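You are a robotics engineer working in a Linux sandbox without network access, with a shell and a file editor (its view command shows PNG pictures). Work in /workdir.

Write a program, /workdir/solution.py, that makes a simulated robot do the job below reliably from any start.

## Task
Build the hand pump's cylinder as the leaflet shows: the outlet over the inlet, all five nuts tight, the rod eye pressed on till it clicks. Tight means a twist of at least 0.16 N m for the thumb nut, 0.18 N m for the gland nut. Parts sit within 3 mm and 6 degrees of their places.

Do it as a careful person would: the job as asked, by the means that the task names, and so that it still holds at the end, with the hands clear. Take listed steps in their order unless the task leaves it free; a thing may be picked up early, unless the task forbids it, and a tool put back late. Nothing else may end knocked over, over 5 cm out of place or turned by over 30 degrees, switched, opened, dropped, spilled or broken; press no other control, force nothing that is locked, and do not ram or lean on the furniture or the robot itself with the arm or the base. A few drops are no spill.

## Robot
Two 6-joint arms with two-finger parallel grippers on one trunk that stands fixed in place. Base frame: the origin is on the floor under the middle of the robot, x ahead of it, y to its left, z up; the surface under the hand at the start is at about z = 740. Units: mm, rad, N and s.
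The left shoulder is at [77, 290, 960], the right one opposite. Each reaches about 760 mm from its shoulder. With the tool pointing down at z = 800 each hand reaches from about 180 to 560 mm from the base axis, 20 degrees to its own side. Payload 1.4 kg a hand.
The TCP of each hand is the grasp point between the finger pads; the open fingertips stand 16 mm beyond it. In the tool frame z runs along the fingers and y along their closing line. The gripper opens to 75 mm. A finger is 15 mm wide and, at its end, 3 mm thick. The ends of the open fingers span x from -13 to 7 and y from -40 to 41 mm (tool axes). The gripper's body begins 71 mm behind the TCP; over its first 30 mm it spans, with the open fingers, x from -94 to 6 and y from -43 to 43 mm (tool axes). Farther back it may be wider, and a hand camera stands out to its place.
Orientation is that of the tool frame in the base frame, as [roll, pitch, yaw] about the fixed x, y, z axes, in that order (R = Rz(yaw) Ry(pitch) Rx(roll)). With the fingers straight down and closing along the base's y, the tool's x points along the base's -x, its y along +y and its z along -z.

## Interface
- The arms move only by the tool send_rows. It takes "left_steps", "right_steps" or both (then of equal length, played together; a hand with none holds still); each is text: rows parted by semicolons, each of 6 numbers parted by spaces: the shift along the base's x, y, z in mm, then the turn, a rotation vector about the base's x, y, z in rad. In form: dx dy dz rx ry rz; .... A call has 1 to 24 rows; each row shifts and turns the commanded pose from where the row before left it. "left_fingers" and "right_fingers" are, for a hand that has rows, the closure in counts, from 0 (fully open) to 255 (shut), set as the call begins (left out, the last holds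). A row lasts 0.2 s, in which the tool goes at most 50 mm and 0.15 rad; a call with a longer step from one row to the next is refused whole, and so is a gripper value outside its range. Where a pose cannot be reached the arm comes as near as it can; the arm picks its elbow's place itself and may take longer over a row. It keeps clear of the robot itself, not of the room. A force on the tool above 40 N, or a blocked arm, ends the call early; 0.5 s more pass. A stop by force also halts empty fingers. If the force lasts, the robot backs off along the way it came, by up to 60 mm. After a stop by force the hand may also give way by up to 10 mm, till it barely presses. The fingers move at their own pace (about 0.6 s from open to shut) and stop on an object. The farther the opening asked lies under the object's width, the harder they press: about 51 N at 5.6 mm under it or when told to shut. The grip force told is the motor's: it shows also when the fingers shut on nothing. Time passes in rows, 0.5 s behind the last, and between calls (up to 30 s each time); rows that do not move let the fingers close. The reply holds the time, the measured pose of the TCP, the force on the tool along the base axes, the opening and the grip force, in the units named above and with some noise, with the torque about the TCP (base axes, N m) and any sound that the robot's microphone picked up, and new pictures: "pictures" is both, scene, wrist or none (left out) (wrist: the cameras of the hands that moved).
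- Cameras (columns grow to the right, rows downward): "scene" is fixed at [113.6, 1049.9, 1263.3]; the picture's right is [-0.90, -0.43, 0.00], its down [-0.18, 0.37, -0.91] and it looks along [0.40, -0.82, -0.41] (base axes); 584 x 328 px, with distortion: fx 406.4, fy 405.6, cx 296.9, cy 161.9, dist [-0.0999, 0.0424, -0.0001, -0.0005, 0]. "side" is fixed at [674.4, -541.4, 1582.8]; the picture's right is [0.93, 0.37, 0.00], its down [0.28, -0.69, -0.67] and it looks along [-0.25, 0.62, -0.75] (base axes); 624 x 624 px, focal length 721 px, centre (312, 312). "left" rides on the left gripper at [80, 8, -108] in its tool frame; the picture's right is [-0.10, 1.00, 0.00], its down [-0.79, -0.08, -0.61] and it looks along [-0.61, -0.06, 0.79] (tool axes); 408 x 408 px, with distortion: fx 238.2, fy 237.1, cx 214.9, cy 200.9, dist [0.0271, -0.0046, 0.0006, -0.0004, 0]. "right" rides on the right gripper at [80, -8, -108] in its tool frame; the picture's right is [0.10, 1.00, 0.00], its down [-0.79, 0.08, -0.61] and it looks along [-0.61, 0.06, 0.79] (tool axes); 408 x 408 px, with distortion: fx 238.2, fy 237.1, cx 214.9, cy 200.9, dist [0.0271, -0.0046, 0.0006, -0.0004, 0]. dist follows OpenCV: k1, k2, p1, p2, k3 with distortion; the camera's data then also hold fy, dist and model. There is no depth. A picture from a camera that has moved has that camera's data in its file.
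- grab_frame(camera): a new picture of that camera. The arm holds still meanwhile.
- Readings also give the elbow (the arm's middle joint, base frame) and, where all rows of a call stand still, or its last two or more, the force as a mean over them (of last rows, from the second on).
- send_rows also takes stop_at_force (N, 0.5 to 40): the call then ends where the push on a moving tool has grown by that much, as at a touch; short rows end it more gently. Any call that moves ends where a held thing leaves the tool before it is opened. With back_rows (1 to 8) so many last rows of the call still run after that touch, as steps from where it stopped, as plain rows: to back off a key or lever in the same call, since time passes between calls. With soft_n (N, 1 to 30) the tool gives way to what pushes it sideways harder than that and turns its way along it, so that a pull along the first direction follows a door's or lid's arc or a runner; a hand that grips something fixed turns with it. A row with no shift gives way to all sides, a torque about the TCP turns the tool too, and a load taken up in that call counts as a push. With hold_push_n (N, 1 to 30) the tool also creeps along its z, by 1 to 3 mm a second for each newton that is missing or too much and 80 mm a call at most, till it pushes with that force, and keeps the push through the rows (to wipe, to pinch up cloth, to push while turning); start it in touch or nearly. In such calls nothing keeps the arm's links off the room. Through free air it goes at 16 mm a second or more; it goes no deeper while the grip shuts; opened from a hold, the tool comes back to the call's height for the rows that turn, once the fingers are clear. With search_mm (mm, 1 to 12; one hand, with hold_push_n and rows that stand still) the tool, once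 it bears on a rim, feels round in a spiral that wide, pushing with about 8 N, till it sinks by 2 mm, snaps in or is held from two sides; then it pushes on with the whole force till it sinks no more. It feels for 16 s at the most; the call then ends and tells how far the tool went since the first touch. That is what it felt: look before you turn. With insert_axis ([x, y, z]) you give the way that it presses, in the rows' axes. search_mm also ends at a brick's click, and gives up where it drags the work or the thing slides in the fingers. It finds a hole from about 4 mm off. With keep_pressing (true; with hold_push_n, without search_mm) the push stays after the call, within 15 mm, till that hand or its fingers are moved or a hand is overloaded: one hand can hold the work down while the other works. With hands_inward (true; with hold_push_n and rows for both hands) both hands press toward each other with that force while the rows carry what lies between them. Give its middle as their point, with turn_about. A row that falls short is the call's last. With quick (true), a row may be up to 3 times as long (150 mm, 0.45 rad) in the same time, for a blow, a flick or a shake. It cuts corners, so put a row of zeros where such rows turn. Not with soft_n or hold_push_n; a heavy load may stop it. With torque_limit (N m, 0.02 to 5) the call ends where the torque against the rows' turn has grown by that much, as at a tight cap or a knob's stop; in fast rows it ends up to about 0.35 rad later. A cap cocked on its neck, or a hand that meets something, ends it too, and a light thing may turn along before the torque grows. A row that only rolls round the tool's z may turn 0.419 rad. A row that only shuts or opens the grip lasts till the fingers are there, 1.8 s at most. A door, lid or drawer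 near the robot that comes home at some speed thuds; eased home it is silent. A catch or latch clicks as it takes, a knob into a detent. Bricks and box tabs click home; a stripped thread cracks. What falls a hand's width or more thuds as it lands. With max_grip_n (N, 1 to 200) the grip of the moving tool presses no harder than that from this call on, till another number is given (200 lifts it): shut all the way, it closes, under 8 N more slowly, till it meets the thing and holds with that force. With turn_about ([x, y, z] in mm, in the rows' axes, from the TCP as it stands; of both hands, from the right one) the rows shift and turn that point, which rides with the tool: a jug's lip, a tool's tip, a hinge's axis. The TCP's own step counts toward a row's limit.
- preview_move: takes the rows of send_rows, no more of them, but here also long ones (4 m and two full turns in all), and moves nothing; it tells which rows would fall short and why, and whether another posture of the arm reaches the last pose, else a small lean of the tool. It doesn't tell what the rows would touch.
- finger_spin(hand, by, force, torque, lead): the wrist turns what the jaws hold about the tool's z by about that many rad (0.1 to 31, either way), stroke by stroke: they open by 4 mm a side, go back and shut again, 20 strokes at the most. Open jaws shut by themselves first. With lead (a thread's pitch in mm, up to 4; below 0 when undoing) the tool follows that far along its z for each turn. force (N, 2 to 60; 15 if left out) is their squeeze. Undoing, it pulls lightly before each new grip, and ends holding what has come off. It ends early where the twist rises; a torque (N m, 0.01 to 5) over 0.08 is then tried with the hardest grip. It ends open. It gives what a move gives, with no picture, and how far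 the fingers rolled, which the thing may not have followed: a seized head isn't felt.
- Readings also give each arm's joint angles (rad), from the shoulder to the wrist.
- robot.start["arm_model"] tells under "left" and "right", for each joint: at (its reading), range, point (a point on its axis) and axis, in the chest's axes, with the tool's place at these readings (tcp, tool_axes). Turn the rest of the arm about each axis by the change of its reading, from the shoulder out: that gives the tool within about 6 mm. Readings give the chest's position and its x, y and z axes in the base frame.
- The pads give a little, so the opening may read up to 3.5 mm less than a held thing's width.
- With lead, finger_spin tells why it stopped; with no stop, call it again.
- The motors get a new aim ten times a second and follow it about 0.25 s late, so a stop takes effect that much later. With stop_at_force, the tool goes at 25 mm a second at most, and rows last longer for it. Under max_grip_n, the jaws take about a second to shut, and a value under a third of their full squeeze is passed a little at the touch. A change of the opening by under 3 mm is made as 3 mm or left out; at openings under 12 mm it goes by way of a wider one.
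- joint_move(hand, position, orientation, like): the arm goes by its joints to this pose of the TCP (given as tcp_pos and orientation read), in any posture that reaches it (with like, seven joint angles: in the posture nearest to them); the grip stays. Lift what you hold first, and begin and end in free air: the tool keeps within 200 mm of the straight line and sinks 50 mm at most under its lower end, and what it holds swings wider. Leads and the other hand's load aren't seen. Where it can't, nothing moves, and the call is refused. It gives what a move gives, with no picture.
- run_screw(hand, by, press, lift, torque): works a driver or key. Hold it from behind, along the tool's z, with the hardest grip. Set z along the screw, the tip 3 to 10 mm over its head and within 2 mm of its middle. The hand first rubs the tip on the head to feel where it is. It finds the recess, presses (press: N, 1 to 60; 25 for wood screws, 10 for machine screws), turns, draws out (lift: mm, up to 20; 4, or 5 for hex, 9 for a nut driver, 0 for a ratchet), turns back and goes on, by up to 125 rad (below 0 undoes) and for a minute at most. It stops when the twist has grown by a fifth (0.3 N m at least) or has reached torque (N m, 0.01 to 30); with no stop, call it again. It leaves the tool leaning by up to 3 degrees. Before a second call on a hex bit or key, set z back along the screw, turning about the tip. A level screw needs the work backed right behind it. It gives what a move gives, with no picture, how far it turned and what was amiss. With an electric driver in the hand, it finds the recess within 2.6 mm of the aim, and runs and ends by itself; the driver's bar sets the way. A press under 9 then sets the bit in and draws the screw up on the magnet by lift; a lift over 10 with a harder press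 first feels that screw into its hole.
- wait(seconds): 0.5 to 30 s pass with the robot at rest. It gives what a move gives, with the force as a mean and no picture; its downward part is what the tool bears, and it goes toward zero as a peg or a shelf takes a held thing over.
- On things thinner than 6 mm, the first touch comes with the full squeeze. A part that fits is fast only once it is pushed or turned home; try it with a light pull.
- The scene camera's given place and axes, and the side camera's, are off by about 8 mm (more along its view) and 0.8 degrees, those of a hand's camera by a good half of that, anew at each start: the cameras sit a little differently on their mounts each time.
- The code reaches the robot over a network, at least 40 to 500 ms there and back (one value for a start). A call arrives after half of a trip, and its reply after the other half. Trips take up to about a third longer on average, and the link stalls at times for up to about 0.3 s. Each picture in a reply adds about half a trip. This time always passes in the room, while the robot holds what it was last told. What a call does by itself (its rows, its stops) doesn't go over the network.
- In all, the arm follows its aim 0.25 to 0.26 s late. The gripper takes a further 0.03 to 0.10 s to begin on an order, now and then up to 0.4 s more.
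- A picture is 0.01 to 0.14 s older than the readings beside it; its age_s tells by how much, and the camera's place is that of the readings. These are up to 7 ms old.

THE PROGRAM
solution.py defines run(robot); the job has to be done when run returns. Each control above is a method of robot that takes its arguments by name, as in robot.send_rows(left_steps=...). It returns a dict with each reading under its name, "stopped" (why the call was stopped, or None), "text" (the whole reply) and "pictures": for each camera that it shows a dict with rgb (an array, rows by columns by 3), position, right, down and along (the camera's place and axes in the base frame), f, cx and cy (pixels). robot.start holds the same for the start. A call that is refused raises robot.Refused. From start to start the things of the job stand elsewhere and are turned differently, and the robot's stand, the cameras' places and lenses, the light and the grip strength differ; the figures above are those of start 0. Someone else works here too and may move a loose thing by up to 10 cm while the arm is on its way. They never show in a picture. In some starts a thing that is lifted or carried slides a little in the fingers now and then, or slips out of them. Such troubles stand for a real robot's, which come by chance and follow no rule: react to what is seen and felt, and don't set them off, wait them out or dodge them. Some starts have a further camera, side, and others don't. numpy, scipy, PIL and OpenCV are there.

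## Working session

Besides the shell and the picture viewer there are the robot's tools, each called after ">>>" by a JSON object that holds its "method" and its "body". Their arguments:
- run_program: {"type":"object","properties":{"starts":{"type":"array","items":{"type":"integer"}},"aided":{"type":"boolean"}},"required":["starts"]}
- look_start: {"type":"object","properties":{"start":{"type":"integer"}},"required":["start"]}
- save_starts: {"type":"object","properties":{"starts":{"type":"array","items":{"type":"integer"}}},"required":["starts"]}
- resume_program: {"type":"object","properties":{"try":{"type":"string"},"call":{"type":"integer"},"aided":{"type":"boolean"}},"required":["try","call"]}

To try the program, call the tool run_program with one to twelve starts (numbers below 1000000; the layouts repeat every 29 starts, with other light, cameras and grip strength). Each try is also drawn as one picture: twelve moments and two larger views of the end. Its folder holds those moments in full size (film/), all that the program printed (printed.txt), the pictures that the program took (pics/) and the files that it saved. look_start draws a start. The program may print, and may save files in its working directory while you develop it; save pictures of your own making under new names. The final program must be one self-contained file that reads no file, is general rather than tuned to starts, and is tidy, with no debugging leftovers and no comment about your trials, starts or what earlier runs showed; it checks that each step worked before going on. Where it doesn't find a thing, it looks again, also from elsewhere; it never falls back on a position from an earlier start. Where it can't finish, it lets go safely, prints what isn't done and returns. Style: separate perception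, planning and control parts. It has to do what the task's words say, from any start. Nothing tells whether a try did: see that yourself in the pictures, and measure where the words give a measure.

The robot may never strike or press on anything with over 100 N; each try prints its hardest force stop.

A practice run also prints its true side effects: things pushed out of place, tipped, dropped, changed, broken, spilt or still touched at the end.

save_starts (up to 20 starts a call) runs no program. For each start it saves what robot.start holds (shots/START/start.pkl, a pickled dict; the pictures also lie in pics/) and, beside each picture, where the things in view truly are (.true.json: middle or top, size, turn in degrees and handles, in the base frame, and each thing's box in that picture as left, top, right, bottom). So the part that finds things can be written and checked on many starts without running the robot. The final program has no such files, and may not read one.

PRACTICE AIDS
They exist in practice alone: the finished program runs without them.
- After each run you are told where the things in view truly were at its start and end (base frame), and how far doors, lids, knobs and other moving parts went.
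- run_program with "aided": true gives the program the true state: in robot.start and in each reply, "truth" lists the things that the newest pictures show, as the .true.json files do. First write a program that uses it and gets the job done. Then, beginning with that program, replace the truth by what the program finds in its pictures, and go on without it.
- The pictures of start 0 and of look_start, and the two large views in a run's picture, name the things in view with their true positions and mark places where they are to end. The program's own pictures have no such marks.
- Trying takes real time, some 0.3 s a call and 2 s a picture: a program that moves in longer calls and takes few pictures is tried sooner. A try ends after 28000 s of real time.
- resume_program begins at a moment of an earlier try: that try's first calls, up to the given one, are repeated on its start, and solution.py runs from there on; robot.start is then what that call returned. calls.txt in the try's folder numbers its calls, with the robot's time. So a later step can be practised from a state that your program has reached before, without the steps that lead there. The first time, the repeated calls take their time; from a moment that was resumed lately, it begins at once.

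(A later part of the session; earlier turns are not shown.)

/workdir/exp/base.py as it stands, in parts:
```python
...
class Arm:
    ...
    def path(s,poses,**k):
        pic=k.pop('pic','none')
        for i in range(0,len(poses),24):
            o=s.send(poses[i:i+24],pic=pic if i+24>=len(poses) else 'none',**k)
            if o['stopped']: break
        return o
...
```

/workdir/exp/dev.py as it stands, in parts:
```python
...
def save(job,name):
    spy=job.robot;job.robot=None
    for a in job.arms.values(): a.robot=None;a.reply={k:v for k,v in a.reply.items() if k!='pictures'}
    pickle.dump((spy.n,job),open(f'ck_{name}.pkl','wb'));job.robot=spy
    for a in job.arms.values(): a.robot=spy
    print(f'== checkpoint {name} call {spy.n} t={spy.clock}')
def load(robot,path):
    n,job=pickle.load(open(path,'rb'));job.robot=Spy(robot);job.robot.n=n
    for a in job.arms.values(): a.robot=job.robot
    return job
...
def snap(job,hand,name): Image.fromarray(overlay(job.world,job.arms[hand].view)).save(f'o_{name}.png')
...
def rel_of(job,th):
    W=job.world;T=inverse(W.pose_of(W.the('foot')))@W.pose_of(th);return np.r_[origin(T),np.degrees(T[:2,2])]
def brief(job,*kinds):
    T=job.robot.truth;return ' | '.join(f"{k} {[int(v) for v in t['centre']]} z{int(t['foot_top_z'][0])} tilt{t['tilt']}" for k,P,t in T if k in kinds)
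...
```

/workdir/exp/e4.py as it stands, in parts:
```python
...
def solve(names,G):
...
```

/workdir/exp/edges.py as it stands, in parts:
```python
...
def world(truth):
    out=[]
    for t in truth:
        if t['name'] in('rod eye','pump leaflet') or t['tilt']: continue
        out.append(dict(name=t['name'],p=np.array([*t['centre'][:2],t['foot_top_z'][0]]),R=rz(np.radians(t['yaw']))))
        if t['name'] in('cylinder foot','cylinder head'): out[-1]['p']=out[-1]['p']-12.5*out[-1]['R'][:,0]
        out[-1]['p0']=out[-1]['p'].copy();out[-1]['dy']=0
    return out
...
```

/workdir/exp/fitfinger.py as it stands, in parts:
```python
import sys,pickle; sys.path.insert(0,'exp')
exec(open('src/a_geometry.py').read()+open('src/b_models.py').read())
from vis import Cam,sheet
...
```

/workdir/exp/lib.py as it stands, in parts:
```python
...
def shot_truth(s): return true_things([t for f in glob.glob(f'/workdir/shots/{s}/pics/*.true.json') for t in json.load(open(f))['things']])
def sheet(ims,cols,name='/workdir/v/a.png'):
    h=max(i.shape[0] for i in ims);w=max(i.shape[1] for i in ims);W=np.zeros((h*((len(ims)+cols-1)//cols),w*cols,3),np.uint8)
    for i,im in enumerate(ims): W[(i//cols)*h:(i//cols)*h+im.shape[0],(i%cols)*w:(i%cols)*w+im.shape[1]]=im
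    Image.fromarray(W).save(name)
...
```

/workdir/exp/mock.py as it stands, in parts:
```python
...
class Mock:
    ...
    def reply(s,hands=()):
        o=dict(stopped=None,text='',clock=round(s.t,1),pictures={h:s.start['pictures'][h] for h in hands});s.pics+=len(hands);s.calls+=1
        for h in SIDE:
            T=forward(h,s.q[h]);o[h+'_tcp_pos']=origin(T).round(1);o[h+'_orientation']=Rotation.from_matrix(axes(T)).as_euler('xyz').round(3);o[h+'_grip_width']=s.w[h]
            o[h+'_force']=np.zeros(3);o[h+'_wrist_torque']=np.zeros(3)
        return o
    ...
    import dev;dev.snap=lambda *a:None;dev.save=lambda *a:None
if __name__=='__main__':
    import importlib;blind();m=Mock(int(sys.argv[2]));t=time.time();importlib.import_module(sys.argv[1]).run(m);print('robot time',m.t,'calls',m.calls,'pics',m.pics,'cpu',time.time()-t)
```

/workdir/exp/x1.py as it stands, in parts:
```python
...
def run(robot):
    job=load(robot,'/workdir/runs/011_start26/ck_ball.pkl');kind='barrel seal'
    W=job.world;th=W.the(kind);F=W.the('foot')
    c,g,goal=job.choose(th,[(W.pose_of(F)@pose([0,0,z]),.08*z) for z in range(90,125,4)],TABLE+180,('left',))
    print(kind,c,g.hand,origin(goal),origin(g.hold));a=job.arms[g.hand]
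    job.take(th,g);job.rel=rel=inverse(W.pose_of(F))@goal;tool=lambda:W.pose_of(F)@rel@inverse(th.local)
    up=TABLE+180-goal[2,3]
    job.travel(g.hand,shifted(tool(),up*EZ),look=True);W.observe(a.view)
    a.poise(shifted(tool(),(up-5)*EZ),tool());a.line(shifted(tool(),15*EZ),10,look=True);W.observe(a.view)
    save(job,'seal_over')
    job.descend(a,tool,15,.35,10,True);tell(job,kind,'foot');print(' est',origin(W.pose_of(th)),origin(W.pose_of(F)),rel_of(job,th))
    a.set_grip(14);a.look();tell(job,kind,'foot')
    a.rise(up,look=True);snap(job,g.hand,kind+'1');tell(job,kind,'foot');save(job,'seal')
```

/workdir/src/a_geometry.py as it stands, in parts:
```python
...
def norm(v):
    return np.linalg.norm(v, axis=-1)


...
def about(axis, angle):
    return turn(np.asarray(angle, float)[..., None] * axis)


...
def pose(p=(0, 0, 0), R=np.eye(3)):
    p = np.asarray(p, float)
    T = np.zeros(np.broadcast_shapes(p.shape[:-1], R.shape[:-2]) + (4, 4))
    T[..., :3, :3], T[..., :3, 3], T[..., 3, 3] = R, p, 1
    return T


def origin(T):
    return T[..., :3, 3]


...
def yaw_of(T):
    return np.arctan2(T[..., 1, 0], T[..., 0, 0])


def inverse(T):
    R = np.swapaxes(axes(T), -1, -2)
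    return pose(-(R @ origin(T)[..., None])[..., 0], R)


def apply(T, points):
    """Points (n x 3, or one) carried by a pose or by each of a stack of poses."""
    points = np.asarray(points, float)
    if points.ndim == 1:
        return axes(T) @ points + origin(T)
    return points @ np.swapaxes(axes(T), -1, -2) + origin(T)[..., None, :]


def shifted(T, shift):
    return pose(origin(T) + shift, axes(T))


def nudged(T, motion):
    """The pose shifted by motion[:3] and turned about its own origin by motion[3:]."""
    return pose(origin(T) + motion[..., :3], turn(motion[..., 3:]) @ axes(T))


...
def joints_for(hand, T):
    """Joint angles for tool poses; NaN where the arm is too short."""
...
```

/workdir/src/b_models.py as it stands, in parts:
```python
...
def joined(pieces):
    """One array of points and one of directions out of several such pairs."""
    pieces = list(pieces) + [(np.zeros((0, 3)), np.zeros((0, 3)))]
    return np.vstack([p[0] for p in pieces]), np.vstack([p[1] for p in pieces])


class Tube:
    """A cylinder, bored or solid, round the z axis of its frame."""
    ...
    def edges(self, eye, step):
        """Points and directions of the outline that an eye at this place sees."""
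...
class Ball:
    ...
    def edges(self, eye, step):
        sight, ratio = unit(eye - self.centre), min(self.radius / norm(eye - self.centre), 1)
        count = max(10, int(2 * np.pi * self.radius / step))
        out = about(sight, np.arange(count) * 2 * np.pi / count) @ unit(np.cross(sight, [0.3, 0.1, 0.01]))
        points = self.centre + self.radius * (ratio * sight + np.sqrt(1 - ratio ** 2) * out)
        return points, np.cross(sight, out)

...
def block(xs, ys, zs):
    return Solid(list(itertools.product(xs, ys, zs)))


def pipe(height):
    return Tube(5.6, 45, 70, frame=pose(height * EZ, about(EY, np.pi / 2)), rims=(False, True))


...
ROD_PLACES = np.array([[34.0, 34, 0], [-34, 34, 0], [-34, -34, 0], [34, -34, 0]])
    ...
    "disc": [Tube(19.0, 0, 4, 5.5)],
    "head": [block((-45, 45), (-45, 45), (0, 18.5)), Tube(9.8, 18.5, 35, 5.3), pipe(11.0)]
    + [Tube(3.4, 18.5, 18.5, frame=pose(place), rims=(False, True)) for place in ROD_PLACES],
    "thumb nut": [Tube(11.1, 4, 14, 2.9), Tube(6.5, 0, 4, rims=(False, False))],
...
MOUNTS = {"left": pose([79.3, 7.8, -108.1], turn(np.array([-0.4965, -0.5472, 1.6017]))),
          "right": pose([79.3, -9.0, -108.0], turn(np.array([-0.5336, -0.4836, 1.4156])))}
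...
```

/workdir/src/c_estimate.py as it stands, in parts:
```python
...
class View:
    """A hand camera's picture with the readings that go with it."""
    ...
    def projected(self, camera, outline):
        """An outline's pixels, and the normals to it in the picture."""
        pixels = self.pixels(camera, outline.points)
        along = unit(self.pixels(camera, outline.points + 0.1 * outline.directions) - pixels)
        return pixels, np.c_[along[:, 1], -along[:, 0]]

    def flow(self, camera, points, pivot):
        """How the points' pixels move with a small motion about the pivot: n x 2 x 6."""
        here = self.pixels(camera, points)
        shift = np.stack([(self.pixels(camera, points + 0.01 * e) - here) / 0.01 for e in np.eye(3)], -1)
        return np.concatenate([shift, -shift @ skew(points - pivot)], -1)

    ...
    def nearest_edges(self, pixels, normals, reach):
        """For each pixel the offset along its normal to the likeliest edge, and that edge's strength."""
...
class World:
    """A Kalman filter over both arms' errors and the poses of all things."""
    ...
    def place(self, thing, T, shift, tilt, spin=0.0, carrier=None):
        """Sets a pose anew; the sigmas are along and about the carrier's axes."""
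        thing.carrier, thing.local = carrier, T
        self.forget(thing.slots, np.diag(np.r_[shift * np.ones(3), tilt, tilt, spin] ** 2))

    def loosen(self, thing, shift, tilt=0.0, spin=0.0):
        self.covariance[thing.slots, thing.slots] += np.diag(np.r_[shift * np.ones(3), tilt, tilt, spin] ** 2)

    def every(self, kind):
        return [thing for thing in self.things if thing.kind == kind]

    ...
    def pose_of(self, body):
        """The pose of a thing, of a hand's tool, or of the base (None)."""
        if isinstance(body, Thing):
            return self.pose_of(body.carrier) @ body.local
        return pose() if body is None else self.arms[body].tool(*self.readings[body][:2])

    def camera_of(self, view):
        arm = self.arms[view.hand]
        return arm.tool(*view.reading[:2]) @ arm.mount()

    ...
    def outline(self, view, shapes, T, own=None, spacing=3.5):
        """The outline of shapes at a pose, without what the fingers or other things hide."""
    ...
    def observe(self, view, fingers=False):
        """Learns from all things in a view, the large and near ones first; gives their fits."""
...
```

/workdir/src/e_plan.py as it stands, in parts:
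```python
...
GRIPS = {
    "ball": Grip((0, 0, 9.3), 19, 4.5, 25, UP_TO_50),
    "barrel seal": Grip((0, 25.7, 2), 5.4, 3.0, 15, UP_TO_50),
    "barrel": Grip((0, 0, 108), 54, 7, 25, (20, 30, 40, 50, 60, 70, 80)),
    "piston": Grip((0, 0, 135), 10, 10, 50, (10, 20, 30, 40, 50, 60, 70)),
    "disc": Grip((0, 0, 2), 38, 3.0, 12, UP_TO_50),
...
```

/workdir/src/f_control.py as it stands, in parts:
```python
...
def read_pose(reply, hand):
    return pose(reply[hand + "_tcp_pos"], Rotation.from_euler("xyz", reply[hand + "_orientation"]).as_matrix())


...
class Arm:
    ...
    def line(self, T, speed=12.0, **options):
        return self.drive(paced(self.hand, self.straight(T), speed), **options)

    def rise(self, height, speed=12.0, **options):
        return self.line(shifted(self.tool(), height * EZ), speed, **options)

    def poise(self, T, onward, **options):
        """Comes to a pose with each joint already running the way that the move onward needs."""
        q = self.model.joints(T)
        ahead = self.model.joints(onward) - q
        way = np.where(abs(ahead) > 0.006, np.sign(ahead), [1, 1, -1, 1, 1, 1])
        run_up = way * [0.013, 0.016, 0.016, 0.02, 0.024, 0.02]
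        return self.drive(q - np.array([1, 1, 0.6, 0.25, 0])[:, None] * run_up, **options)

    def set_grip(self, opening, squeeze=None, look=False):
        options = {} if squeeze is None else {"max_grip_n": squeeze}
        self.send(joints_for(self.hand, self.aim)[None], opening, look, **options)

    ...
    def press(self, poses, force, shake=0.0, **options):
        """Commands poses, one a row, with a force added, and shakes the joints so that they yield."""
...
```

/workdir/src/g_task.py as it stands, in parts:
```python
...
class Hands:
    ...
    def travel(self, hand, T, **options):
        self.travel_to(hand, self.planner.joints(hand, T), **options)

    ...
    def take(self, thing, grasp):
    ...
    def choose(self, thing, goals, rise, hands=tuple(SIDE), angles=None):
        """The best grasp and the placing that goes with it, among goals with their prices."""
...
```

```bash
cd /workdir && cat > exp/ins.py <<'E'
from dev import *
class Ins:
    def __init__(s,job,th,hand,goal):
        s.job,s.W,s.th,s.a=job,job.world,th,job.arms[hand];s.F=s.W.the('foot');s.rel=inverse(s.W.pose_of(s.F))@goal;s.bias=np.zeros(3)
    def tool(s,z):
        T=s.rel.copy();T[2,3]=z;return s.W.pose_of(s.F)@T@inverse(s.th.local)
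    def z(s): return rel_of(s.job,s.th)[2]
    def say(s,tag): print(' ',tag,s.a.reply[s.a.hand+'_force'],rel_of(s.job,s.th),brief(s.job,s.th.kind))
    def look(s,loose=True):
        if loose: s.W.loosen(s.th,.15,.005,.005)
        s.a.look()
    def above(s,z):
        s.job.travel(s.a.hand,s.tool(z),look=True);s.W.observe(s.a.view)
    def enter(s,entry,deep=3.5):
        a=s.a
        for attempt in range(7):
            dry=attempt==0
            a.poise(shifted(s.tool(entry+11),s.bias),shifted(s.tool(entry),s.bias))
            z=entry+2 if dry else entry-deep
            a.line(shifted(s.tool(z),s.bias),5,free=dry);s.look(not dry);s.say(f'enter{attempt}')
            miss=origin(a.tool())-origin(s.tool(z))
            if dry: s.bias=-.5*miss
            elif s.z()<entry-deep/2: return True
            else:
                a.press([s.tool(s.z()-1)]*6,-4*EZ,1);s.look();s.say('press')
                if s.z()<entry-deep/2: return True
            a.line(s.tool(entry+11),6,free=False)
    def push(s,goal,most=25):
        force,step=0,8
        while s.z()>goal+.8 and force<most:
            z=s.z();to=max(z-step,goal-1)
            s.a.press([s.tool(h) for h in np.r_[np.linspace(z,to,5),to]],-(force+2)*EZ,1);s.look();s.say(f'push f={force:.0f} to={to:.1f}')
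            short=s.z()-to
            force=max(0,force+np.clip(.5*short+1.5*(z-s.z()<1),-5,5));step=np.clip(2*(z-s.z()),2,20)
    def release(s,seat,up):
        th,a=s.th,s.a;a.line(a.tool(),free=False);a.set_grip(GRIPS[th.kind].width+7);T=s.rel.copy();T[2,3]=seat
        s.W.place(th,T,[.4,.4,1.5],.006,.02,carrier=s.F);a.rise(up,8,look=True);f=s.W.observe(a.view)[th];print(' released',f and f.quality,rel_of(s.job,th),brief(s.job,th.kind,'foot'))
def fetch(job,kind,z,top,hands=('left',),angles=None,at=(0,0),th=None):
    W=job.world;th=th or W.the(kind);c,g,goal=job.choose(th,[(W.pose_of(W.the('foot'))@pose([*at,z]),0)],TABLE+top,hands,angles)
    print(kind,round(c,2),'pitch',np.degrees(np.arccos(-g.hold[2,2])).round(),origin(g.hold));job.take(th,g);return Ins(job,th,g.hand,goal)
E
cat > exp/x2.py <<'E'
from ins import *
def run(robot):
    job=load(robot,'/workdir/runs/017_start26/ck_barrel_down.pkl');W=job.world;F=W.the('foot');a=job.arms['left']
    s=Ins(job,W.the('barrel'),'left',W.pose_of(F)@job.rel);s.push(26.2,20);W.place(W.the('barrel seal'),pose([0,0,22.2]),.3,.005,carrier=F);s.release(26.2,50);save(job,'barrel')
    s=fetch(job,'piston',44,178);s.above(176);snap(job,'left','a');a.line(s.tool(152),8);s.enter(141.2);snap(job,'left','b');job.s=s;save(job,'piston_in')
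    s.push(44);s.release(44,45);snap(job,'left','c');save(job,'piston')
E
sed -i 's/"barrel": Grip((0, 0, 108), 54, 7, 25/"barrel": Grip((0, 0, 108), 54, 7, 45/' src/e_plan.py
python - <<'E'
s=open('/workdir/exp/dev.py').read()
s=s.replace("pickle.dump((spy.n,job),","pickle.dump((spy.n,job),")
open('/workdir/exp/dev.py','w').write(s)
E
```

```text
(no output)
```

>>> {"method": "resume_program", "body": {"try": "017_start26", "call": 85, "aided": true}}

```text
start 26: the program ran to its end; ended at 365 s after 74 calls; force stops 0; side effects: none; picture: runs/018_start26/film.png
truly, at the start (base frame, mm): valve ball middle [371.0, -73.0, 761.0], turned -136.0 degrees; barrel seal middle [415.0, 43.0, 762.0], turned 3.0 degrees; clear barrel middle [407.0, 551.0, 797.0], turned -161.0 degrees; pump piston middle [521.0, 286.0, 821.0], turned 180.0 degrees; valve disc middle [422.0, -41.0, 762.0], turned 3.0 degrees; cylinder head middle [351.0, 408.0, 757.0], turned -161.0 degrees; gland seal middle [354.0, 55.0, 762.0], turned 3.0 degrees; rubber buffer middle [199.0, 60.0, 745.0], turned 130.0 degrees; thumb nut middle [347.0, 126.0, 747.0], turned 96.0 degrees; thumb nut middle [506.0, -69.0, 747.0], turned 87.0 degrees; thumb nut middle [239.0, 246.0, 747.0], turned 70.0 degrees; thumb nut middle [222.0, -40.0, 747.0], turned -83.0 degrees; gland nut middle [539.0, 133.0, 748.0], turned 156.0 degrees; rod eye middle [374.0, -151.0, 756.0], turned -85.0 degrees; parts board middle [361.0, -30.0, 752.0], turned -87.0 degrees; cylinder foot middle [375.0, 228.0, 824.0], turned -90.0 degrees
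truly, at the end (base frame, mm): valve ball middle [374.0, 240.0, 772.0], turned -130.0 degrees; barrel seal middle [376.0, 240.0, 765.0], turned 25.0 degrees; clear barrel middle [374.0, 241.0, 825.0], turned 161.0 degrees; pump piston middle [374.0, 241.0, 865.0], turned 170.0 degrees; valve disc middle [423.0, -42.0, 762.0], turned 3.0 degrees; cylinder head middle [351.0, 408.0, 757.0], turned -161.0 degrees; gland seal middle [356.0, 55.0, 762.0], turned 3.0 degrees; rubber buffer middle [199.0, 60.0, 745.0], turned 130.0 degrees; thumb nut middle [347.0, 126.0, 747.0], turned 96.0 degrees; thumb nut middle [506.0, -69.0, 747.0], turned 87.0 degrees; thumb nut middle [239.0, 246.0, 747.0], turned 70.0 degrees; thumb nut middle [222.0, -40.0, 747.0], turned -83.0 degrees; gland nut middle [539.0, 133.0, 748.0], turned 156.0 degrees; rod eye middle [374.0, -151.0, 756.0], turned -84.0 degrees; cylinder foot middle [375.0, 228.0, 824.0], turned -90.0 degrees; parts board middle [363.0, -30.0, 752.0], turned -87.0 degrees
17.6] [-0.25  1.42 27.5  -0.06 -0.12] barrel [375, 241, 825] z767 tilt0
  push f=18 to=25.5 [-3.4, 0.2, 20.5] [-0.15  1.68 27.27 -0.05 -0.14] barrel [375, 241, 825] z767 tilt0
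 released 0.7630404900035753 [-0.23  0.28 28.19 -0.03  0.14] barrel [375, 241, 825] z767 tilt0 | foot [375, 228, 824] z740 tilt0
== checkpoint barrel call 104 t=271.4
piston 0.1 pitch 30.0 [ 68.5    0.   122.91]
  hover piston (np.float64(0.78), np.float64(1.1))
  miss [-1.16 -0.65 -0.89] width 9.0
  held (np.float64(0.75), np.float64(5.7)) [ 1.15 -0.03 -0.53 -0.    0.    0.  ] 9.0
  enter0 [2.0, -0.4, -0.3] [ -0.33  -0.4  143.36   0.14   0.14] piston [374, 241, 964] z883 tilt0
  enter1 [1.5, -0.6, 4.2] [  0.74  -1.68 142.98   0.02  -0.25] piston [372, 240, 964] z882 tilt0
  press [-1.1, 0.6, 2.9] [  0.33  -2.14 143.25   0.05   0.  ] piston [372, 240, 964] z882 tilt0
  enter2 [2.0, -0.3, -0.3] [  0.43  -0.34 143.    -0.15  -0.5 ] piston [374, 240, 964] z882 tilt1
  press [-0.3, 0.4, -1.8] [ -0.31  -4.53 133.49   0.37   1.4 ] piston [372, 240, 954] z872 tilt2
== checkpoint piston_in call 132 t=319.8
  push f=0 to=125.5 [0.7, -0.6, -0.9] [ -0.62  -6.33 121.66   0.53   1.66] piston [370, 241, 942] z860 tilt2
  push f=0 to=101.7 [0.7, -0.9, -0.3] [ -0.4   -1.91 101.41   0.19   0.99] piston [374, 240, 922] z840 tilt1
  push f=0 to=81.4 [1.2, -0.4, 0.8] [-0.23 -0.53 81.89  0.16  0.42] piston [375, 240, 902] z820 tilt1
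  push f=0 to=61.9 [0.9, -0.1, 0.1] [-0.48 -0.89 65.44  0.06  0.2 ] piston [375, 240, 886] z804 tilt0
  push f=2 to=45.4 [0.3, 0.8, 1.5] [-0.69 -1.46 45.68  0.3   0.71] piston [375, 241, 866] z784 tilt1
  push f=2 to=43.0 [0.6, 0.1, 2.7] [-0.69 -1.39 45.5   0.15  0.37] piston [374, 241, 866] z784 tilt1
  push f=5 to=43.5 [-1.1, -0.4, 6.2] [-0.69 -1.22 45.44  0.16  0.24] piston [374, 241, 866] z784 tilt0
  push f=7 to=43.4 [-2.8, 0.2, 9.7] [-0.4  -0.88 45.19  0.14 -0.01] piston [374, 241, 865] z784 tilt0
  push f=10 to=43.2 [-4.1, 1.4, 12.6] [-0.6  -0.86 45.    0.07 -0.05] piston [374, 241, 865] z784 tilt0
  push f=12 to=43.0 [-4.0, 0.5, 14.7] [-0.48 -0.77 44.96  0.1  -0.01] piston [374, 241, 865] z784 tilt0
  push f=15 to=43.0 [-3.4, 0.7, 17.2] [-0.48 -0.55 45.17  0.13  0.05] piston [374, 241, 865] z784 tilt0
  push f=17 to=43.2 [-4.2, 0.1, 19.3] [-0.46  0.22 44.13 -0.07 -0.14] piston [374, 241, 865] z784 tilt0
 released 0.7625698734577881 [-0.28 -0.23 41.3  -0.07 -0.24] piston [374, 241, 865] z784 tilt0 | foot [375, 228, 824] z740 tilt0
== checkpoint piston call 159 t=365.1
```

```bash
cd /workdir && sed -i 's/-(force+2)\*EZ,1)/-force*EZ,1)/; s/force<most:/force<most:/' exp/ins.py && cat > exp/x2.py <<'E'
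from ins import *
def run(robot):
    job=load(robot,'/workdir/runs/018_start26/ck_piston.pkl');W=job.world;F=W.the('foot');a=job.arms['left']
    W.place(W.the('piston'),pose([0,0,44]),[.4,.4,.3],.01,carrier=F);W.place(W.the('barrel'),pose([0,0,27]),[.4,.4,.3],.005,carrier=F)
    s=fetch(job,'disc',185,222);s.above(222);snap(job,'left','a');s.enter(206.5,5);a.line(s.tool(185),5,free=False);s.look();s.say('low');s.release(59.5,45);snap(job,'left','b');save(job,'disc')
    s=fetch(job,'head',142,222);s.above(222);snap(job,'left','c');s.enter(206.5,6);job.s=s;save(job,'head_in')
    a.line(s.tool(180),5,free=False);s.look();s.say('low');print(np.degrees(yaw_of(inverse(W.pose_of(F))@W.pose_of(s.th))));s.enter(168,4);snap(job,'left','d');save(job,'head_in2')
    s.push(142,15);s.release(142,45);snap(job,'left','e');save(job,'head')
E
```

```text
(no output)
```

>>> {"method": "resume_program", "body": {"try": "018_start26", "call": 159, "aided": true}}

```text
start 26: the program ran to its end; ended at 463 s after 52 calls; force stops 0; side effects: none; picture: runs/019_start26/film.png
truly, at the start (base frame, mm): valve ball middle [371.0, -73.0, 761.0], turned -136.0 degrees; barrel seal middle [415.0, 43.0, 762.0], turned 3.0 degrees; clear barrel middle [407.0, 551.0, 797.0], turned -161.0 degrees; pump piston middle [521.0, 286.0, 821.0], turned 180.0 degrees; valve disc middle [422.0, -41.0, 762.0], turned 3.0 degrees; cylinder head middle [351.0, 408.0, 757.0], turned -161.0 degrees; gland seal middle [354.0, 55.0, 762.0], turned 3.0 degrees; rubber buffer middle [199.0, 60.0, 745.0], turned 130.0 degrees; thumb nut middle [347.0, 126.0, 747.0], turned 96.0 degrees; thumb nut middle [506.0, -69.0, 747.0], turned 87.0 degrees; thumb nut middle [239.0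, 246.0, 747.0], turned 70.0 degrees; thumb nut middle [222.0, -40.0, 747.0], turned -83.0 degrees; gland nut middle [539.0, 133.0, 748.0], turned 156.0 degrees; rod eye middle [374.0, -151.0, 756.0], turned -85.0 degrees; parts board middle [361.0, -30.0, 752.0], turned -87.0 degrees; cylinder foot middle [375.0, 228.0, 824.0], turned -90.0 degrees
truly, at the end (base frame, mm): valve ball middle [374.0, 240.0, 772.0], turned -130.0 degrees; barrel seal middle [376.0, 240.0, 765.0], turned 25.0 degrees; clear barrel middle [374.0, 241.0, 825.0], turned 161.0 degrees; pump piston middle [374.0, 241.0, 865.0], turned 170.0 degrees; valve disc middle [374.0, 241.0, 802.0], turned 9.0 degrees; cylinder head middle [374.0, 228.0, 895.0], turned -90.0 degrees; gland seal middle [356.0, 55.0, 762.0], turned 3.0 degrees; rubber buffer middle [199.0, 60.0, 745.0], turned 130.0 degrees; thumb nut middle [347.0, 126.0, 747.0], turned 96.0 degrees; thumb nut middle [506.0, -69.0, 747.0], turned 87.0 degrees; thumb nut middle [239.0, 246.0, 747.0], turned 70.0 degrees; thumb nut middle [222.0, -40.0, 747.0], turned -83.0 degrees; gland nut middle [539.0, 133.0, 748.0], turned 156.0 degrees; rod eye middle [374.0, -151.0, 756.0], turned -83.0 degrees; cylinder foot middle [375.0, 228.0, 824.0], turned -90.0 degrees; parts board middle [363.0, -30.0, 752.0], turned -87.0 degrees
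disc 0.26 pitch 10.0 [ 1.24 -0.   14.97]
  hover disc (np.float64(0.94), np.float64(0.2))
  miss [0.85 0.34 2.69] width 36.4
  held (np.float64(0.89), np.float64(2.9)) [ 0.98  0.03  0.36  0.    0.   -0.  ] 36.4
  enter0 [2.7, -0.2, 1.9] [  1.49   1.59 212.     0.1   -0.51] disc [376, 239, 953] z950 tilt1
  enter1 [-0.5, 0.3, 1.7] [  0.27  -0.22 199.11   0.31  -0.86] disc [374, 240, 940] z935 tilt5
  low [-0.9, 0.2, 1.2] [  0.24  -0.62 185.25   0.09  -0.59] disc [374, 240, 926] z922 tilt4
 released 0.499320952722928 [-0.2   0.05 60.37  0.15  0.12] disc [374, 241, 802] z800 tilt0 | foot [375, 228, 824] z740 tilt0
== checkpoint disc call 180 t=404.2
head 1.21 pitch 10.0 [ 4.96  0.   36.07]
  hover head (np.float64(0.71), np.float64(1.6))
  miss [ 0.47 -0.95  0.8 ] width 20.0
  held (np.float64(0.67), np.float64(1.4)) [-0.55  0.03 -0.23  0.   -0.01 -0.  ] 20.0
  enter0 [2.6, 0.3, -1.9] [ -1.14  -1.05 207.46   0.19   0.21] head [374, 229, 964] z946 tilt1
  enter1 [2.2, -0.6, -0.8] [  0.28  -0.66 200.2    0.6   -0.04] head [374, 227, 956] z938 tilt1
== checkpoint head_in call 193 t=434.0
  low [0.5, -0.4, 0.0] [ -1.13  -0.18 177.88  -0.07   0.12] head [374, 228, 934] z916 tilt0
0.20739218724408706
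  enter0 [0.2, 1.3, -1.3] [ -0.23   0.21 169.72   0.12   0.02] head [375, 228, 926] z908 tilt0
  enter1 [-0.3, 0.1, -1.1] [  0.43  -0.71 162.52   0.06   0.54] head [374, 227, 919] z901 tilt0
== checkpoint head_in2 call 202 t=447.5
  push f=0 to=154.5 [0.5, 0.2, -1.9] [  0.6    0.18 157.46   0.04   0.24] head [375, 227, 914] z897 tilt0
  push f=1 to=147.3 [0.2, 0.1, -1.1] [ -0.15   0.06 151.26   0.14  -0.02] head [375, 228, 908] z890 tilt1
  push f=3 to=141.0 [0.2, -0.2, -2.1] [ -0.57  -0.92 142.7    0.12   0.31] head [374, 228, 900] z882 tilt1
 released 0.705590715856605 [ -0.66  -0.32 138.39  -0.24   0.06] head [374, 228, 895] z877 tilt0 | foot [375, 228, 824] z740 tilt0
== checkpoint head call 211 t=462.8
```

```bash
cd /workdir && head -n 14 runs/019_start26/printed.txt | cut -c1-170; python -c "
import sys;sys.path.insert(0,'exp')
from lib import *
sheet([np.array(Image.open(f))[:520,100:700] for f in sorted(glob.glob('runs/019_start26/o_*.png'))],3)"
```

```text
disc 0.26 pitch 10.0 [ 1.24 -0.   14.97]
  hover disc (np.float64(0.94), np.float64(0.2))
  miss [0.85 0.34 2.69] width 36.4
  held (np.float64(0.89), np.float64(2.9)) [ 0.98  0.03  0.36  0.    0.   -0.  ] 36.4
  enter0 [2.7, -0.2, 1.9] [  1.49   1.59 212.     0.1   -0.51] disc [376, 239, 953] z950 tilt1
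  enter1 [-0.5, 0.3, 1.7] [  0.27  -0.22 199.11   0.31  -0.86] disc [374, 240, 940] z935 tilt5
  low [-0.9, 0.2, 1.2] [  0.24  -0.62 185.25   0.09  -0.59] disc [374, 240, 926] z922 tilt4
 released 0.499320952722928 [-0.2   0.05 60.37  0.15  0.12] disc [374, 241, 802] z800 tilt0 | foot [375, 228, 824] z740 tilt0
== checkpoint disc call 180 t=404.2
head 1.21 pitch 10.0 [ 4.96  0.   36.07]
  hover head (np.float64(0.71), np.float64(1.6))
  miss [ 0.47 -0.95  0.8 ] width 20.0
  held (np.float64(0.67), np.float64(1.4)) [-0.55  0.03 -0.23  0.   -0.01 -0.  ] 20.0
  enter0 [2.6, 0.3, -1.9] [ -1.14  -1.05 207.46   0.19   0.21] head [374, 229, 964] z946 tilt1
```

View /workdir/v/a.png

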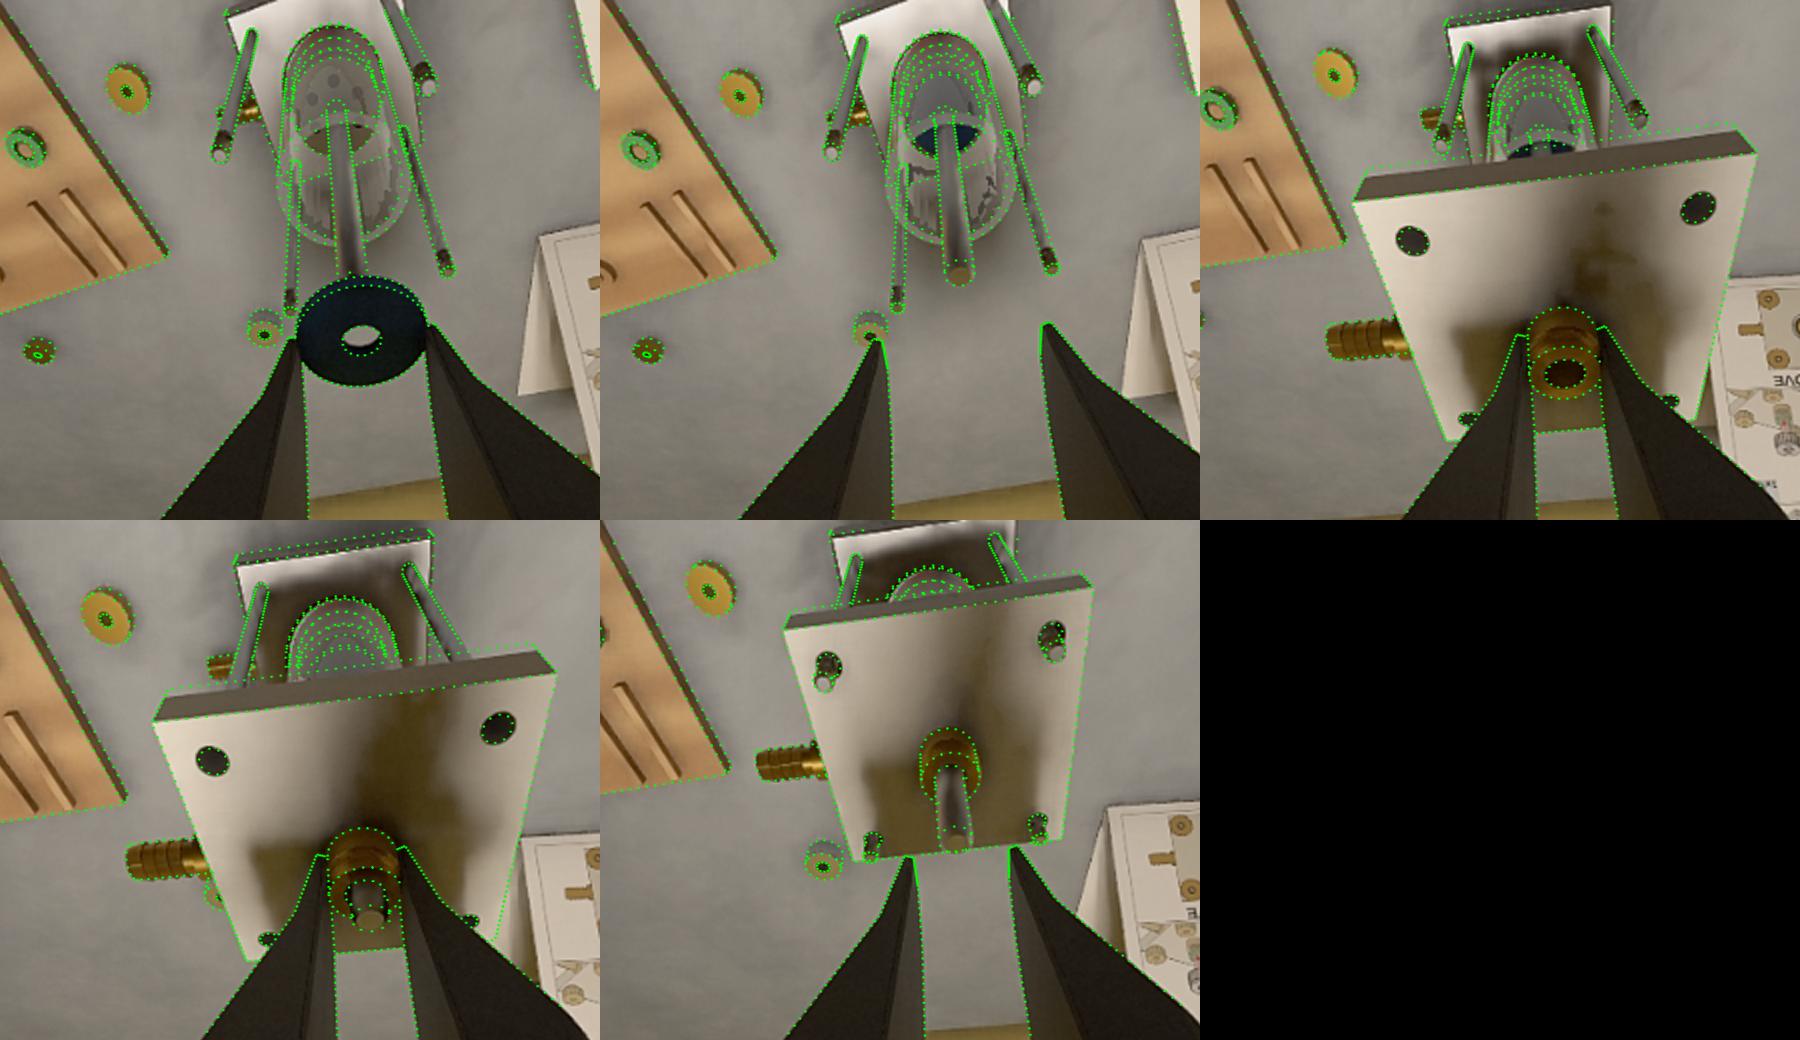

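```bash
cd /workdir && cat exp/fitdims.py | head -60; python - <<'E'
import sys;sys.path.insert(0,'exp')
from lib import *
for k,T,t in shot_truth(0): print(k,t.get('size'),t['foot_top_z'],[x for x in t if x not in('name','centre','size','foot_top_z','yaw','tilt','box')])
E
```

```text
from edges import *
import scipy.sparse as sp, scipy.sparse.linalg as sl
O=pickle.load(open('v/cams.pkl','rb'));D=dict(DIM)
O=[o for o in O if o['q']>.3]
keys=[k for k in D if k not in('pp','ph')]
Ws={};n=len(keys)
for o in O:
    if id(o['W']) not in Ws: Ws[id(o['W'])]=(n,o['W']);n+=3*len(o['W'])
for o in O:o['k']=n;n+=6
def own(cam,W,S,X,I,D):
    out=np.zeros((len(keys),len(X),3))
    for wi,t in enumerate(W):
        sel=I[:,0]==wi
        if not sel.any():continue
        z=(t['p']-cam.p)@cam.R[:,2];eye=(cam.p-t['p'])@t['R'];step=max(z,100)/238*4
        for k,s in enumerate(S[t['name']]):
            ss=np.nonzero(sel&(I[:,1]==k))[0]
            if not len(ss):continue
            P=s.edges(eye,step)[0];j=np.argmin(((((X[ss]-t['p'])@t['R'])[:,None]-P)**2).sum(2),1)
            for ki,key in enumerate(keys):
                s2=S2[ki][t['name']][k]
                if all(np.array_equal(s2.__dict__[a],s.__dict__[a]) for a in s.__dict__ if a!='s'):continue
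                P2=s2.edges(eye,step)[0]
                if len(P2)==len(P): out[ki,ss]=((P2-P)[j]/1e-5)@t['R'].T
    return out
for r in (5,4,3,2.5,2,2,1.5,1.5):
    S=shapes(D);S2=[shapes({**D,k:D[k]+1e-5}) for k in keys];H=np.zeros((n,n));b=np.zeros(n)
    for o in O:
        cam=o['cam'];X,I,uv,nn=edgels(cam,o['W'],S,o['m']);off,w=match(cam,uv,nn,r);w=w/(1+(off/(r*.35))**2);g,J=camjac(cam,X,nn)
        k0,W=Ws[id(o['W'])];Jw=np.zeros((len(X),3*len(W)));i=np.arange(len(X));P=np.array([t['p'] for t in W])[I[:,0]]
        Jw[i,3*I[:,0]]=g[:,0];Jw[i,3*I[:,0]+1]=g[:,1];Jw[i,3*I[:,0]+2]=np.cross(X-P,g)[:,2]*np.isin(I[:,0],[k for k,t in enumerate(W) if t['name'] in('cylinder foot','cylinder head','parts board')])
        A=np.c_[(own(cam,o['W'],S,X,I,D)*g).sum(2).T,Jw,J];ix=np.r_[0:len(keys),k0:k0+3*len(W),o['k']:o['k']+6]
        H[np.ix_(ix,ix)]+=A.T@(A*w[:,None]);b[ix]+=A.T@(w*off);o['H']=J.T@(J*w[:,None]);o['uv']=uv;o['w']=w;o['q']=w.mean()
        H[ix[-6:],ix[-6:]]+=[.01]*3+[1]*3
    H[range(len(keys)),range(len(keys))]+=1
    for k0,W in Ws.values():
        for i,t in enumerate(W):
            ix=k0+3*i+np.arange(3);pw=np.array([100,100,1e6]);H[ix,ix]+=pw;b[ix]-=pw*np.r_[(t['p']-t['p0'])[:2],t['dy']]
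    x=np.linalg.solve(H,b)
    for i,k in enumerate(keys):D[k]+=x[i]
    for k0,W in Ws.values():
        for i,t in enumerate(W):t['p'][:2]+=x[k0+3*i:k0+3*i+2];t['R']=rz(x[k0+3*i+2])@t['R'];t['dy']+=x[k0+3*i+2]
    for o in O:c=o['cam'];d=x[o['k']:o['k']+6];c.p=c.p+d[:3];c.R=Rot.from_rotvec(d[3:]).as_matrix()@c.R
    print(r,len(O),np.mean([o['q'] for o in O]))
print({k:round(float(v),2) for k,v in D.items()})
for o in O: del o['cam'].img
pickle.dump(O,open('v/cams2.pkl','wb'));pickle.dump(D,open('v/dims.pkl','wb'))
f=lambda r,i:[o for o in O if o['run']==r and o['i']==i][0]
ims=[]
for r,i,x,y in [('005_start0',55,130,40),('005_start0',46,130,40),('005_start0',52,130,0)]:
    o=f(r,i);ims.append(draw(o['cam'],o['uv'],o['w'],2.5)[int(y*2.5):int(y*2.5)+640,int(x*2.5):int(x*2.5)+480])
sheet(ims,3)
ball [19.0, 19.0, 19.0] [740.0, 759.0] []
barrel seal [57.0, 57.0, 4.0] [760.0, 764.0] []
barrel [54.0, 54.0, 115.0] [740.0, 855.0] []
piston [45.0, 45.0, 163.0] [740.0, 903.0] []
disc [38.0, 38.0, 4.0] [760.0, 764.0] []
head [115.0, 90.0, 35.0] [740.0, 775.0] []
gland seal [20.0, 20.0, 5.0] [760.0, 765.0] []
buffer [24.0, 24.0, 10.0] [740.0, 750.0] []
thumb nut [23.0, 23.0, 14.0] [740.0, 754.0] []
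thumb nut [23.0, 23.0, 14.0] [740.0, 754.0] []
thumb nut [23.0, 23.0, 14.0] [752.0, 766.0] []
thumb nut [23.0, 23.0, 14.0] [740.0, 754.0] []
gland nut [30.0, 30.0, 17.0] [740.0, 757.0] []
eye [18.0, 18.0, 32.0] [752.0, 770.0] []
foot [115.0, 90.0, 168.0] [740.0, 908.0] []
board [230.0, 190.0, 24.0] [740.0, 764.0] []
```

```bash
cd /workdir && cat > exp/dims.py <<'E'
from ins import *
from scipy.spatial import cKDTree
def fitdims(cases,make,D):
    """cases: (world,view,thing)"""
    keys=list(D);Ts=[W.pose_of(t) for W,v,t in cases]
    for reach in (4,3,2.5,2,1.5,1.5):
        n=len(keys);H=np.zeros((n+6*len(cases),)*2);b=np.zeros(len(H));S=make(D);S2=[make({**D,k:D[k]+.2}) for k in keys];qs=[]
        for i,(W,v,t) in enumerate(cases):
            T=Ts[i];cam=W.camera_of(v);o=W.outline(v,S,T,t,1.5)
            if len(o.points)<20: continue
            px,nn=v.projected(cam,o);off,w=v.nearest_edges(px,nn,reach);qs.append(np.mean(w*np.exp(-off**2)));w=w/(1+(off/(.3*reach))**2)
            J=(v.flow(cam,o.points,origin(T))*nn[...,None]).sum(1);eye=apply(inverse(T),origin(cam));A=[]
            for s2 in S2:
                P=apply(T,joined(s.edges(eye,.05) for s in s2)[0]);d=P[cKDTree(P).query(o.points)[1]]-o.points;d-=o.directions*(d*o.directions).sum(1)[:,None]
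                A.append((J[:,:3]*d).sum(1)/.2)
            A=np.c_[np.array(A).T,J];ix=np.r_[0:n,n+6*i:n+6*i+6];H[np.ix_(ix,ix)]+=A.T@(A*w[:,None]);b[ix]+=A.T@(w*off)
        H+=np.diag(np.r_[np.ones(n)*.3,np.tile([.3,.3,.3,3e3,3e3,3e3],len(cases))]);x=np.linalg.solve(H,b)
        for i,k in enumerate(keys): D[k]+=x[i]
        Ts=[nudged(T,x[n+6*i:n+6*i+6]) for i,T in enumerate(Ts)]
    sd=np.sqrt(np.diag(np.linalg.inv(H)))
    print({k:f'{v:.2f}±{s:.2f}' for (k,v),s in zip(D.items(),sd)},np.round(qs,2));return Ts
def ck(path,kind,hand='left',i=0):
    j=pickle.load(open('/workdir/runs/'+path,'rb'))[1];return j.world,j.arms[hand].view,j.world.every(kind)[i]
if __name__=='__main__':
    def head(D): return [block((-45,45),(-45,45),(5,D['top'])),Tube(D['br'],D['top'],D['bt'],D['bi']),Tube(D['pr'],45,70,frame=pose(D['pz']*EZ,about(EY,np.pi/2)),rims=(False,True))]+[Tube(D['h'],D['top'],D['top'],frame=pose(p*D['s']/34),rims=(False,True)) for p in ROD_PLACES]
    fitdims([ck('019_start26/ck_head_in.pkl','head'),ck('019_start26/ck_head_in2.pkl','head'),ck('019_start26/ck_head.pkl','head'),ck('012_start26/ck_barrel_seal_held.pkl','head')],head,dict(top=19,br=9.8,bt=35,bi=5.3,pr=5.6,pz=12,h=3.4,s=34))
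    def foot(D): return [block((-45,45),(-45,45),(D['b'],D['top'])),Tube(D['br'],D['top'],D['bt'],9.7),Tube(D['pr'],45,70,frame=pose(D['pz']*EZ,about(EY,np.pi/2)),rims=(False,True))]+[Tube(D['r'],D['top'],168,frame=pose(p*D['s']/34)) for p in ROD_PLACES]
    fitdims([ck(p,'foot') for p in('011_start26/ck_ball.pkl','012_start26/ck_barrel_seal_held.pkl','015_start26/ck_seal_over.pkl','019_start26/ck_disc.pkl','018_start26/ck_piston.pkl','016_start26/ck_barrel_low.pkl')],foot,dict(b=2,top=22.5,br=21.9,bt=44,pr=5.6,pz=12,r=2.8,s=34))
E
python exp/dims.py
```

```text
{'top': '18.67±0.12', 'br': '9.77±0.05', 'bt': '35.04±0.15', 'bi': '5.58±0.08', 'pr': '5.70±0.07', 'pz': '11.74±0.17', 'h': '3.97±0.04', 's': '34.13±0.04'} [0.87 0.83 0.85 0.84]
{'b': '-3.31±0.92', 'top': '22.07±0.22', 'br': '22.91±0.06', 'bt': '41.48±0.24', 'pr': '5.57±0.11', 'pz': '13.13±0.35', 'r': '2.95±0.01', 's': '34.52±0.05'} [0.78 0.75 0.78 0.66 0.78 0.67]
```

```bash
cd /workdir && cat > /tmp/a.py <<'E'
import sys;sys.path.insert(0,'exp')
from dims import *
print(open('exp/t1.py').read()[:1500])
E
python /tmp/a.py
```

```text
import sys; sys.path.insert(0,'exp')
from lib import *
MOUNTS={'left':pose([79.3,7.8,-108.1],turn(np.array([-0.4965,-0.5472,1.6017]))),'right':pose([79.3,-9.0,-108.0],turn(np.array([-0.5336,-0.4836,1.4156])))}
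rng=np.random.default_rng(0)
for s in (0,4,6):
    d=pickle.load(open(f'runs/004_start{s}/log.pkl','rb'));W=World(MOUNTS);V=[];tr={}
    for k,T,t in shot_truth(s):
        if t['tilt'] or k=='eye': continue
        tr[W.add(k,shifted(T,np.r_[rng.normal(size=2)*2,0]),[3,3,.3],.002,.03)]=T
    for e in d['log']:
        h=e['h']
        if h not in e['o']['pictures']: continue
        q=joints_for(h,read_pose(e['o'],h));V.append(View(h,e['o']['pictures'][h],Reading(q,np.tanh((joints_for(h,pose(e['p'],e['R']))-q)/.005),e['o'][h+'_grip_width'])))
    t0=time.time();Q={}
    for i,v in enumerate(V):
        W.note(v.hand,v.reading);ff=W.measure(v,v.hand,.55);F=W.observe(v)
        for t,f in F.items():
            if f: Q.setdefault(t.kind,[]).append((f.quality,f.surprise))
        if i<2: print(v.hand,round(v.grain,3),round(ff.quality,2),[(t.kind,f.quality.round(2).item(),int(f.surprise)) for t,f in F.items() if f])
    print('time/view',(time.time()-t0)/len(V))
    print({k:(np.percentile(np.array(q)[:,0],[10,50]).round(2).tolist(),np.percentile(np.array(q)[:,1],[50,90]).round().tolist()) for k,q in Q.items()})
    A=np.array([origin(T) for T in tr.values()]);B=np.array([origin(t.local) for t in tr]);R=Rotation.align_vectors((A-A.mean(0))*[1,1,0],(B-B.mean(0))*[1,1,0])[0]
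```

```bash
cd /workdir && python - <<'E'
s=open('src/b_models.py').read()
s=s.replace('''    "head": [block((-45, 45), (-45, 45), (0, 18.5)), Tube(9.8, 18.5, 35, 5.3), pipe(11.0)]
    + [Tube(3.4, 18.5, 18.5, frame=pose(place), rims=(False, True)) for place in ROD_PLACES],''','''    "head": [block((-45, 45), (-45, 45), (5, 18.8)), Tube(9.8, 18.8, 35, 5.6), pipe(11.8)]
    + [Tube(4.0, 18.8, 18.8, frame=pose(place), rims=(False, True)) for place in ROD_PLACES],''')
open('src/b_models.py','w').write(s)
E
cat > exp/dims2.py <<'E'
from dims import *
import copy
cases=[]
for run,s in (('005_start0',0),('004_start4',4),('004_start6',6)):
    d=pickle.load(open(f'runs/{run}/log.pkl','rb'));W=World(MOUNTS)
    if run[:3]=='005': d['log']=pickle.load(open('runs/004_start0/log.pkl','rb'))['log'][::2]+d['log']
    for k,T,t in shot_truth(s):
        if not(t['tilt'] or k=='eye'): W.add(k,T,[1,1,.1],.002,.02)
    for e in d['log']:
        h=e['h']
        if h not in e['o']['pictures']: continue
        q=joints_for(h,read_pose(e['o'],h));v=View(h,e['o']['pictures'][h],Reading(q,np.tanh((joints_for(h,pose(e['p'],e['R']))-q)/.005),e['o'][h+'_grip_width']))
        F=W.observe(v,True);v._maps=None;W2=copy.deepcopy(W)
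        for t,t2 in zip(W.things,W2.things):
            f=F.get(t)
            if f and f.quality>.4 and f.count>25: cases.append((norm(origin(W.pose_of(t))-origin(W.camera_of(v))),W2,v,t2))
cases.sort(key=lambda c:c[0]);out={}
for c in cases:
    if len(out.setdefault(c[3].kind,[]))<14: out[c[3].kind].append(c[1:])
pickle.dump(out,open('v/cases.pkl','wb'));print({k:len(v) for k,v in out.items()})
E
python exp/dims2.py; cat > /tmp/a.py <<'E'
import sys;sys.path.insert(0,'exp')
from dims import *
C=pickle.load(open('v/cases.pkl','rb'))
def foot(D): return [block((-D['w'],D['w']),(-D['w'],D['w']),(D['b'],D['top'])),Tube(D['br'],D['top'],D['bt']),Tube(D['cr'],44,44,D['pi'],rims=(False,True)),Tube(5.6,45,70,frame=pose(D['pz']*EZ,about(EY,np.pi/2)),rims=(False,True))]+[Tube(D['r'],D['top'],168,frame=pose(p)) for p in ROD_PLACES]
fitdims(C['foot']+[ck(p,'foot') for p in('011_start26/ck_ball.pkl','012_start26/ck_barrel_seal_held.pkl','015_start26/ck_seal_over.pkl','019_start26/ck_disc.pkl')],foot,dict(w=45,b=2,top=22.5,br=22.6,bt=41.7,cr=20.5,pi=9.7,pz=12,r=3))
fitdims(C['piston']+[ck('018_start26/ck_piston.pkl','piston')],lambda D:[Tube(22.4,0,D['t']),Tube(D['r'],D['t'],D['top'])],dict(t=15.5,r=4.8,top=163))
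E
python /tmp/a.py
```

```text
{'disc': 14, 'gland seal': 14, 'head': 14, 'board': 14, 'thumb nut': 14, 'gland nut': 14, 'barrel seal': 14, 'barrel': 14, 'foot': 14, 'buffer': 14, 'piston': 14}
{'w': '44.41±0.03', 'b': '0.39±0.14', 'top': '22.87±0.09', 'br': '22.47±0.04', 'bt': '42.61±0.11', 'cr': '20.86±0.05', 'pi': '10.06±0.06', 'pz': '13.18±0.18', 'r': '2.80±0.01'} [0.65 0.72 0.79 0.71 0.76 0.71 0.74 0.74 0.73 0.77 0.79 0.75 0.75 0.77 0.78 0.72 0.75 0.66]
{'t': '14.96±0.21', 'r': '4.62±0.03', 'top': '163.59±0.74'} [0.89 0.9  0.6  0.49 0.84 0.52 0.84 0.89 0.84 0.93 0.9  0.76 0.54 0.83 0.77]
```

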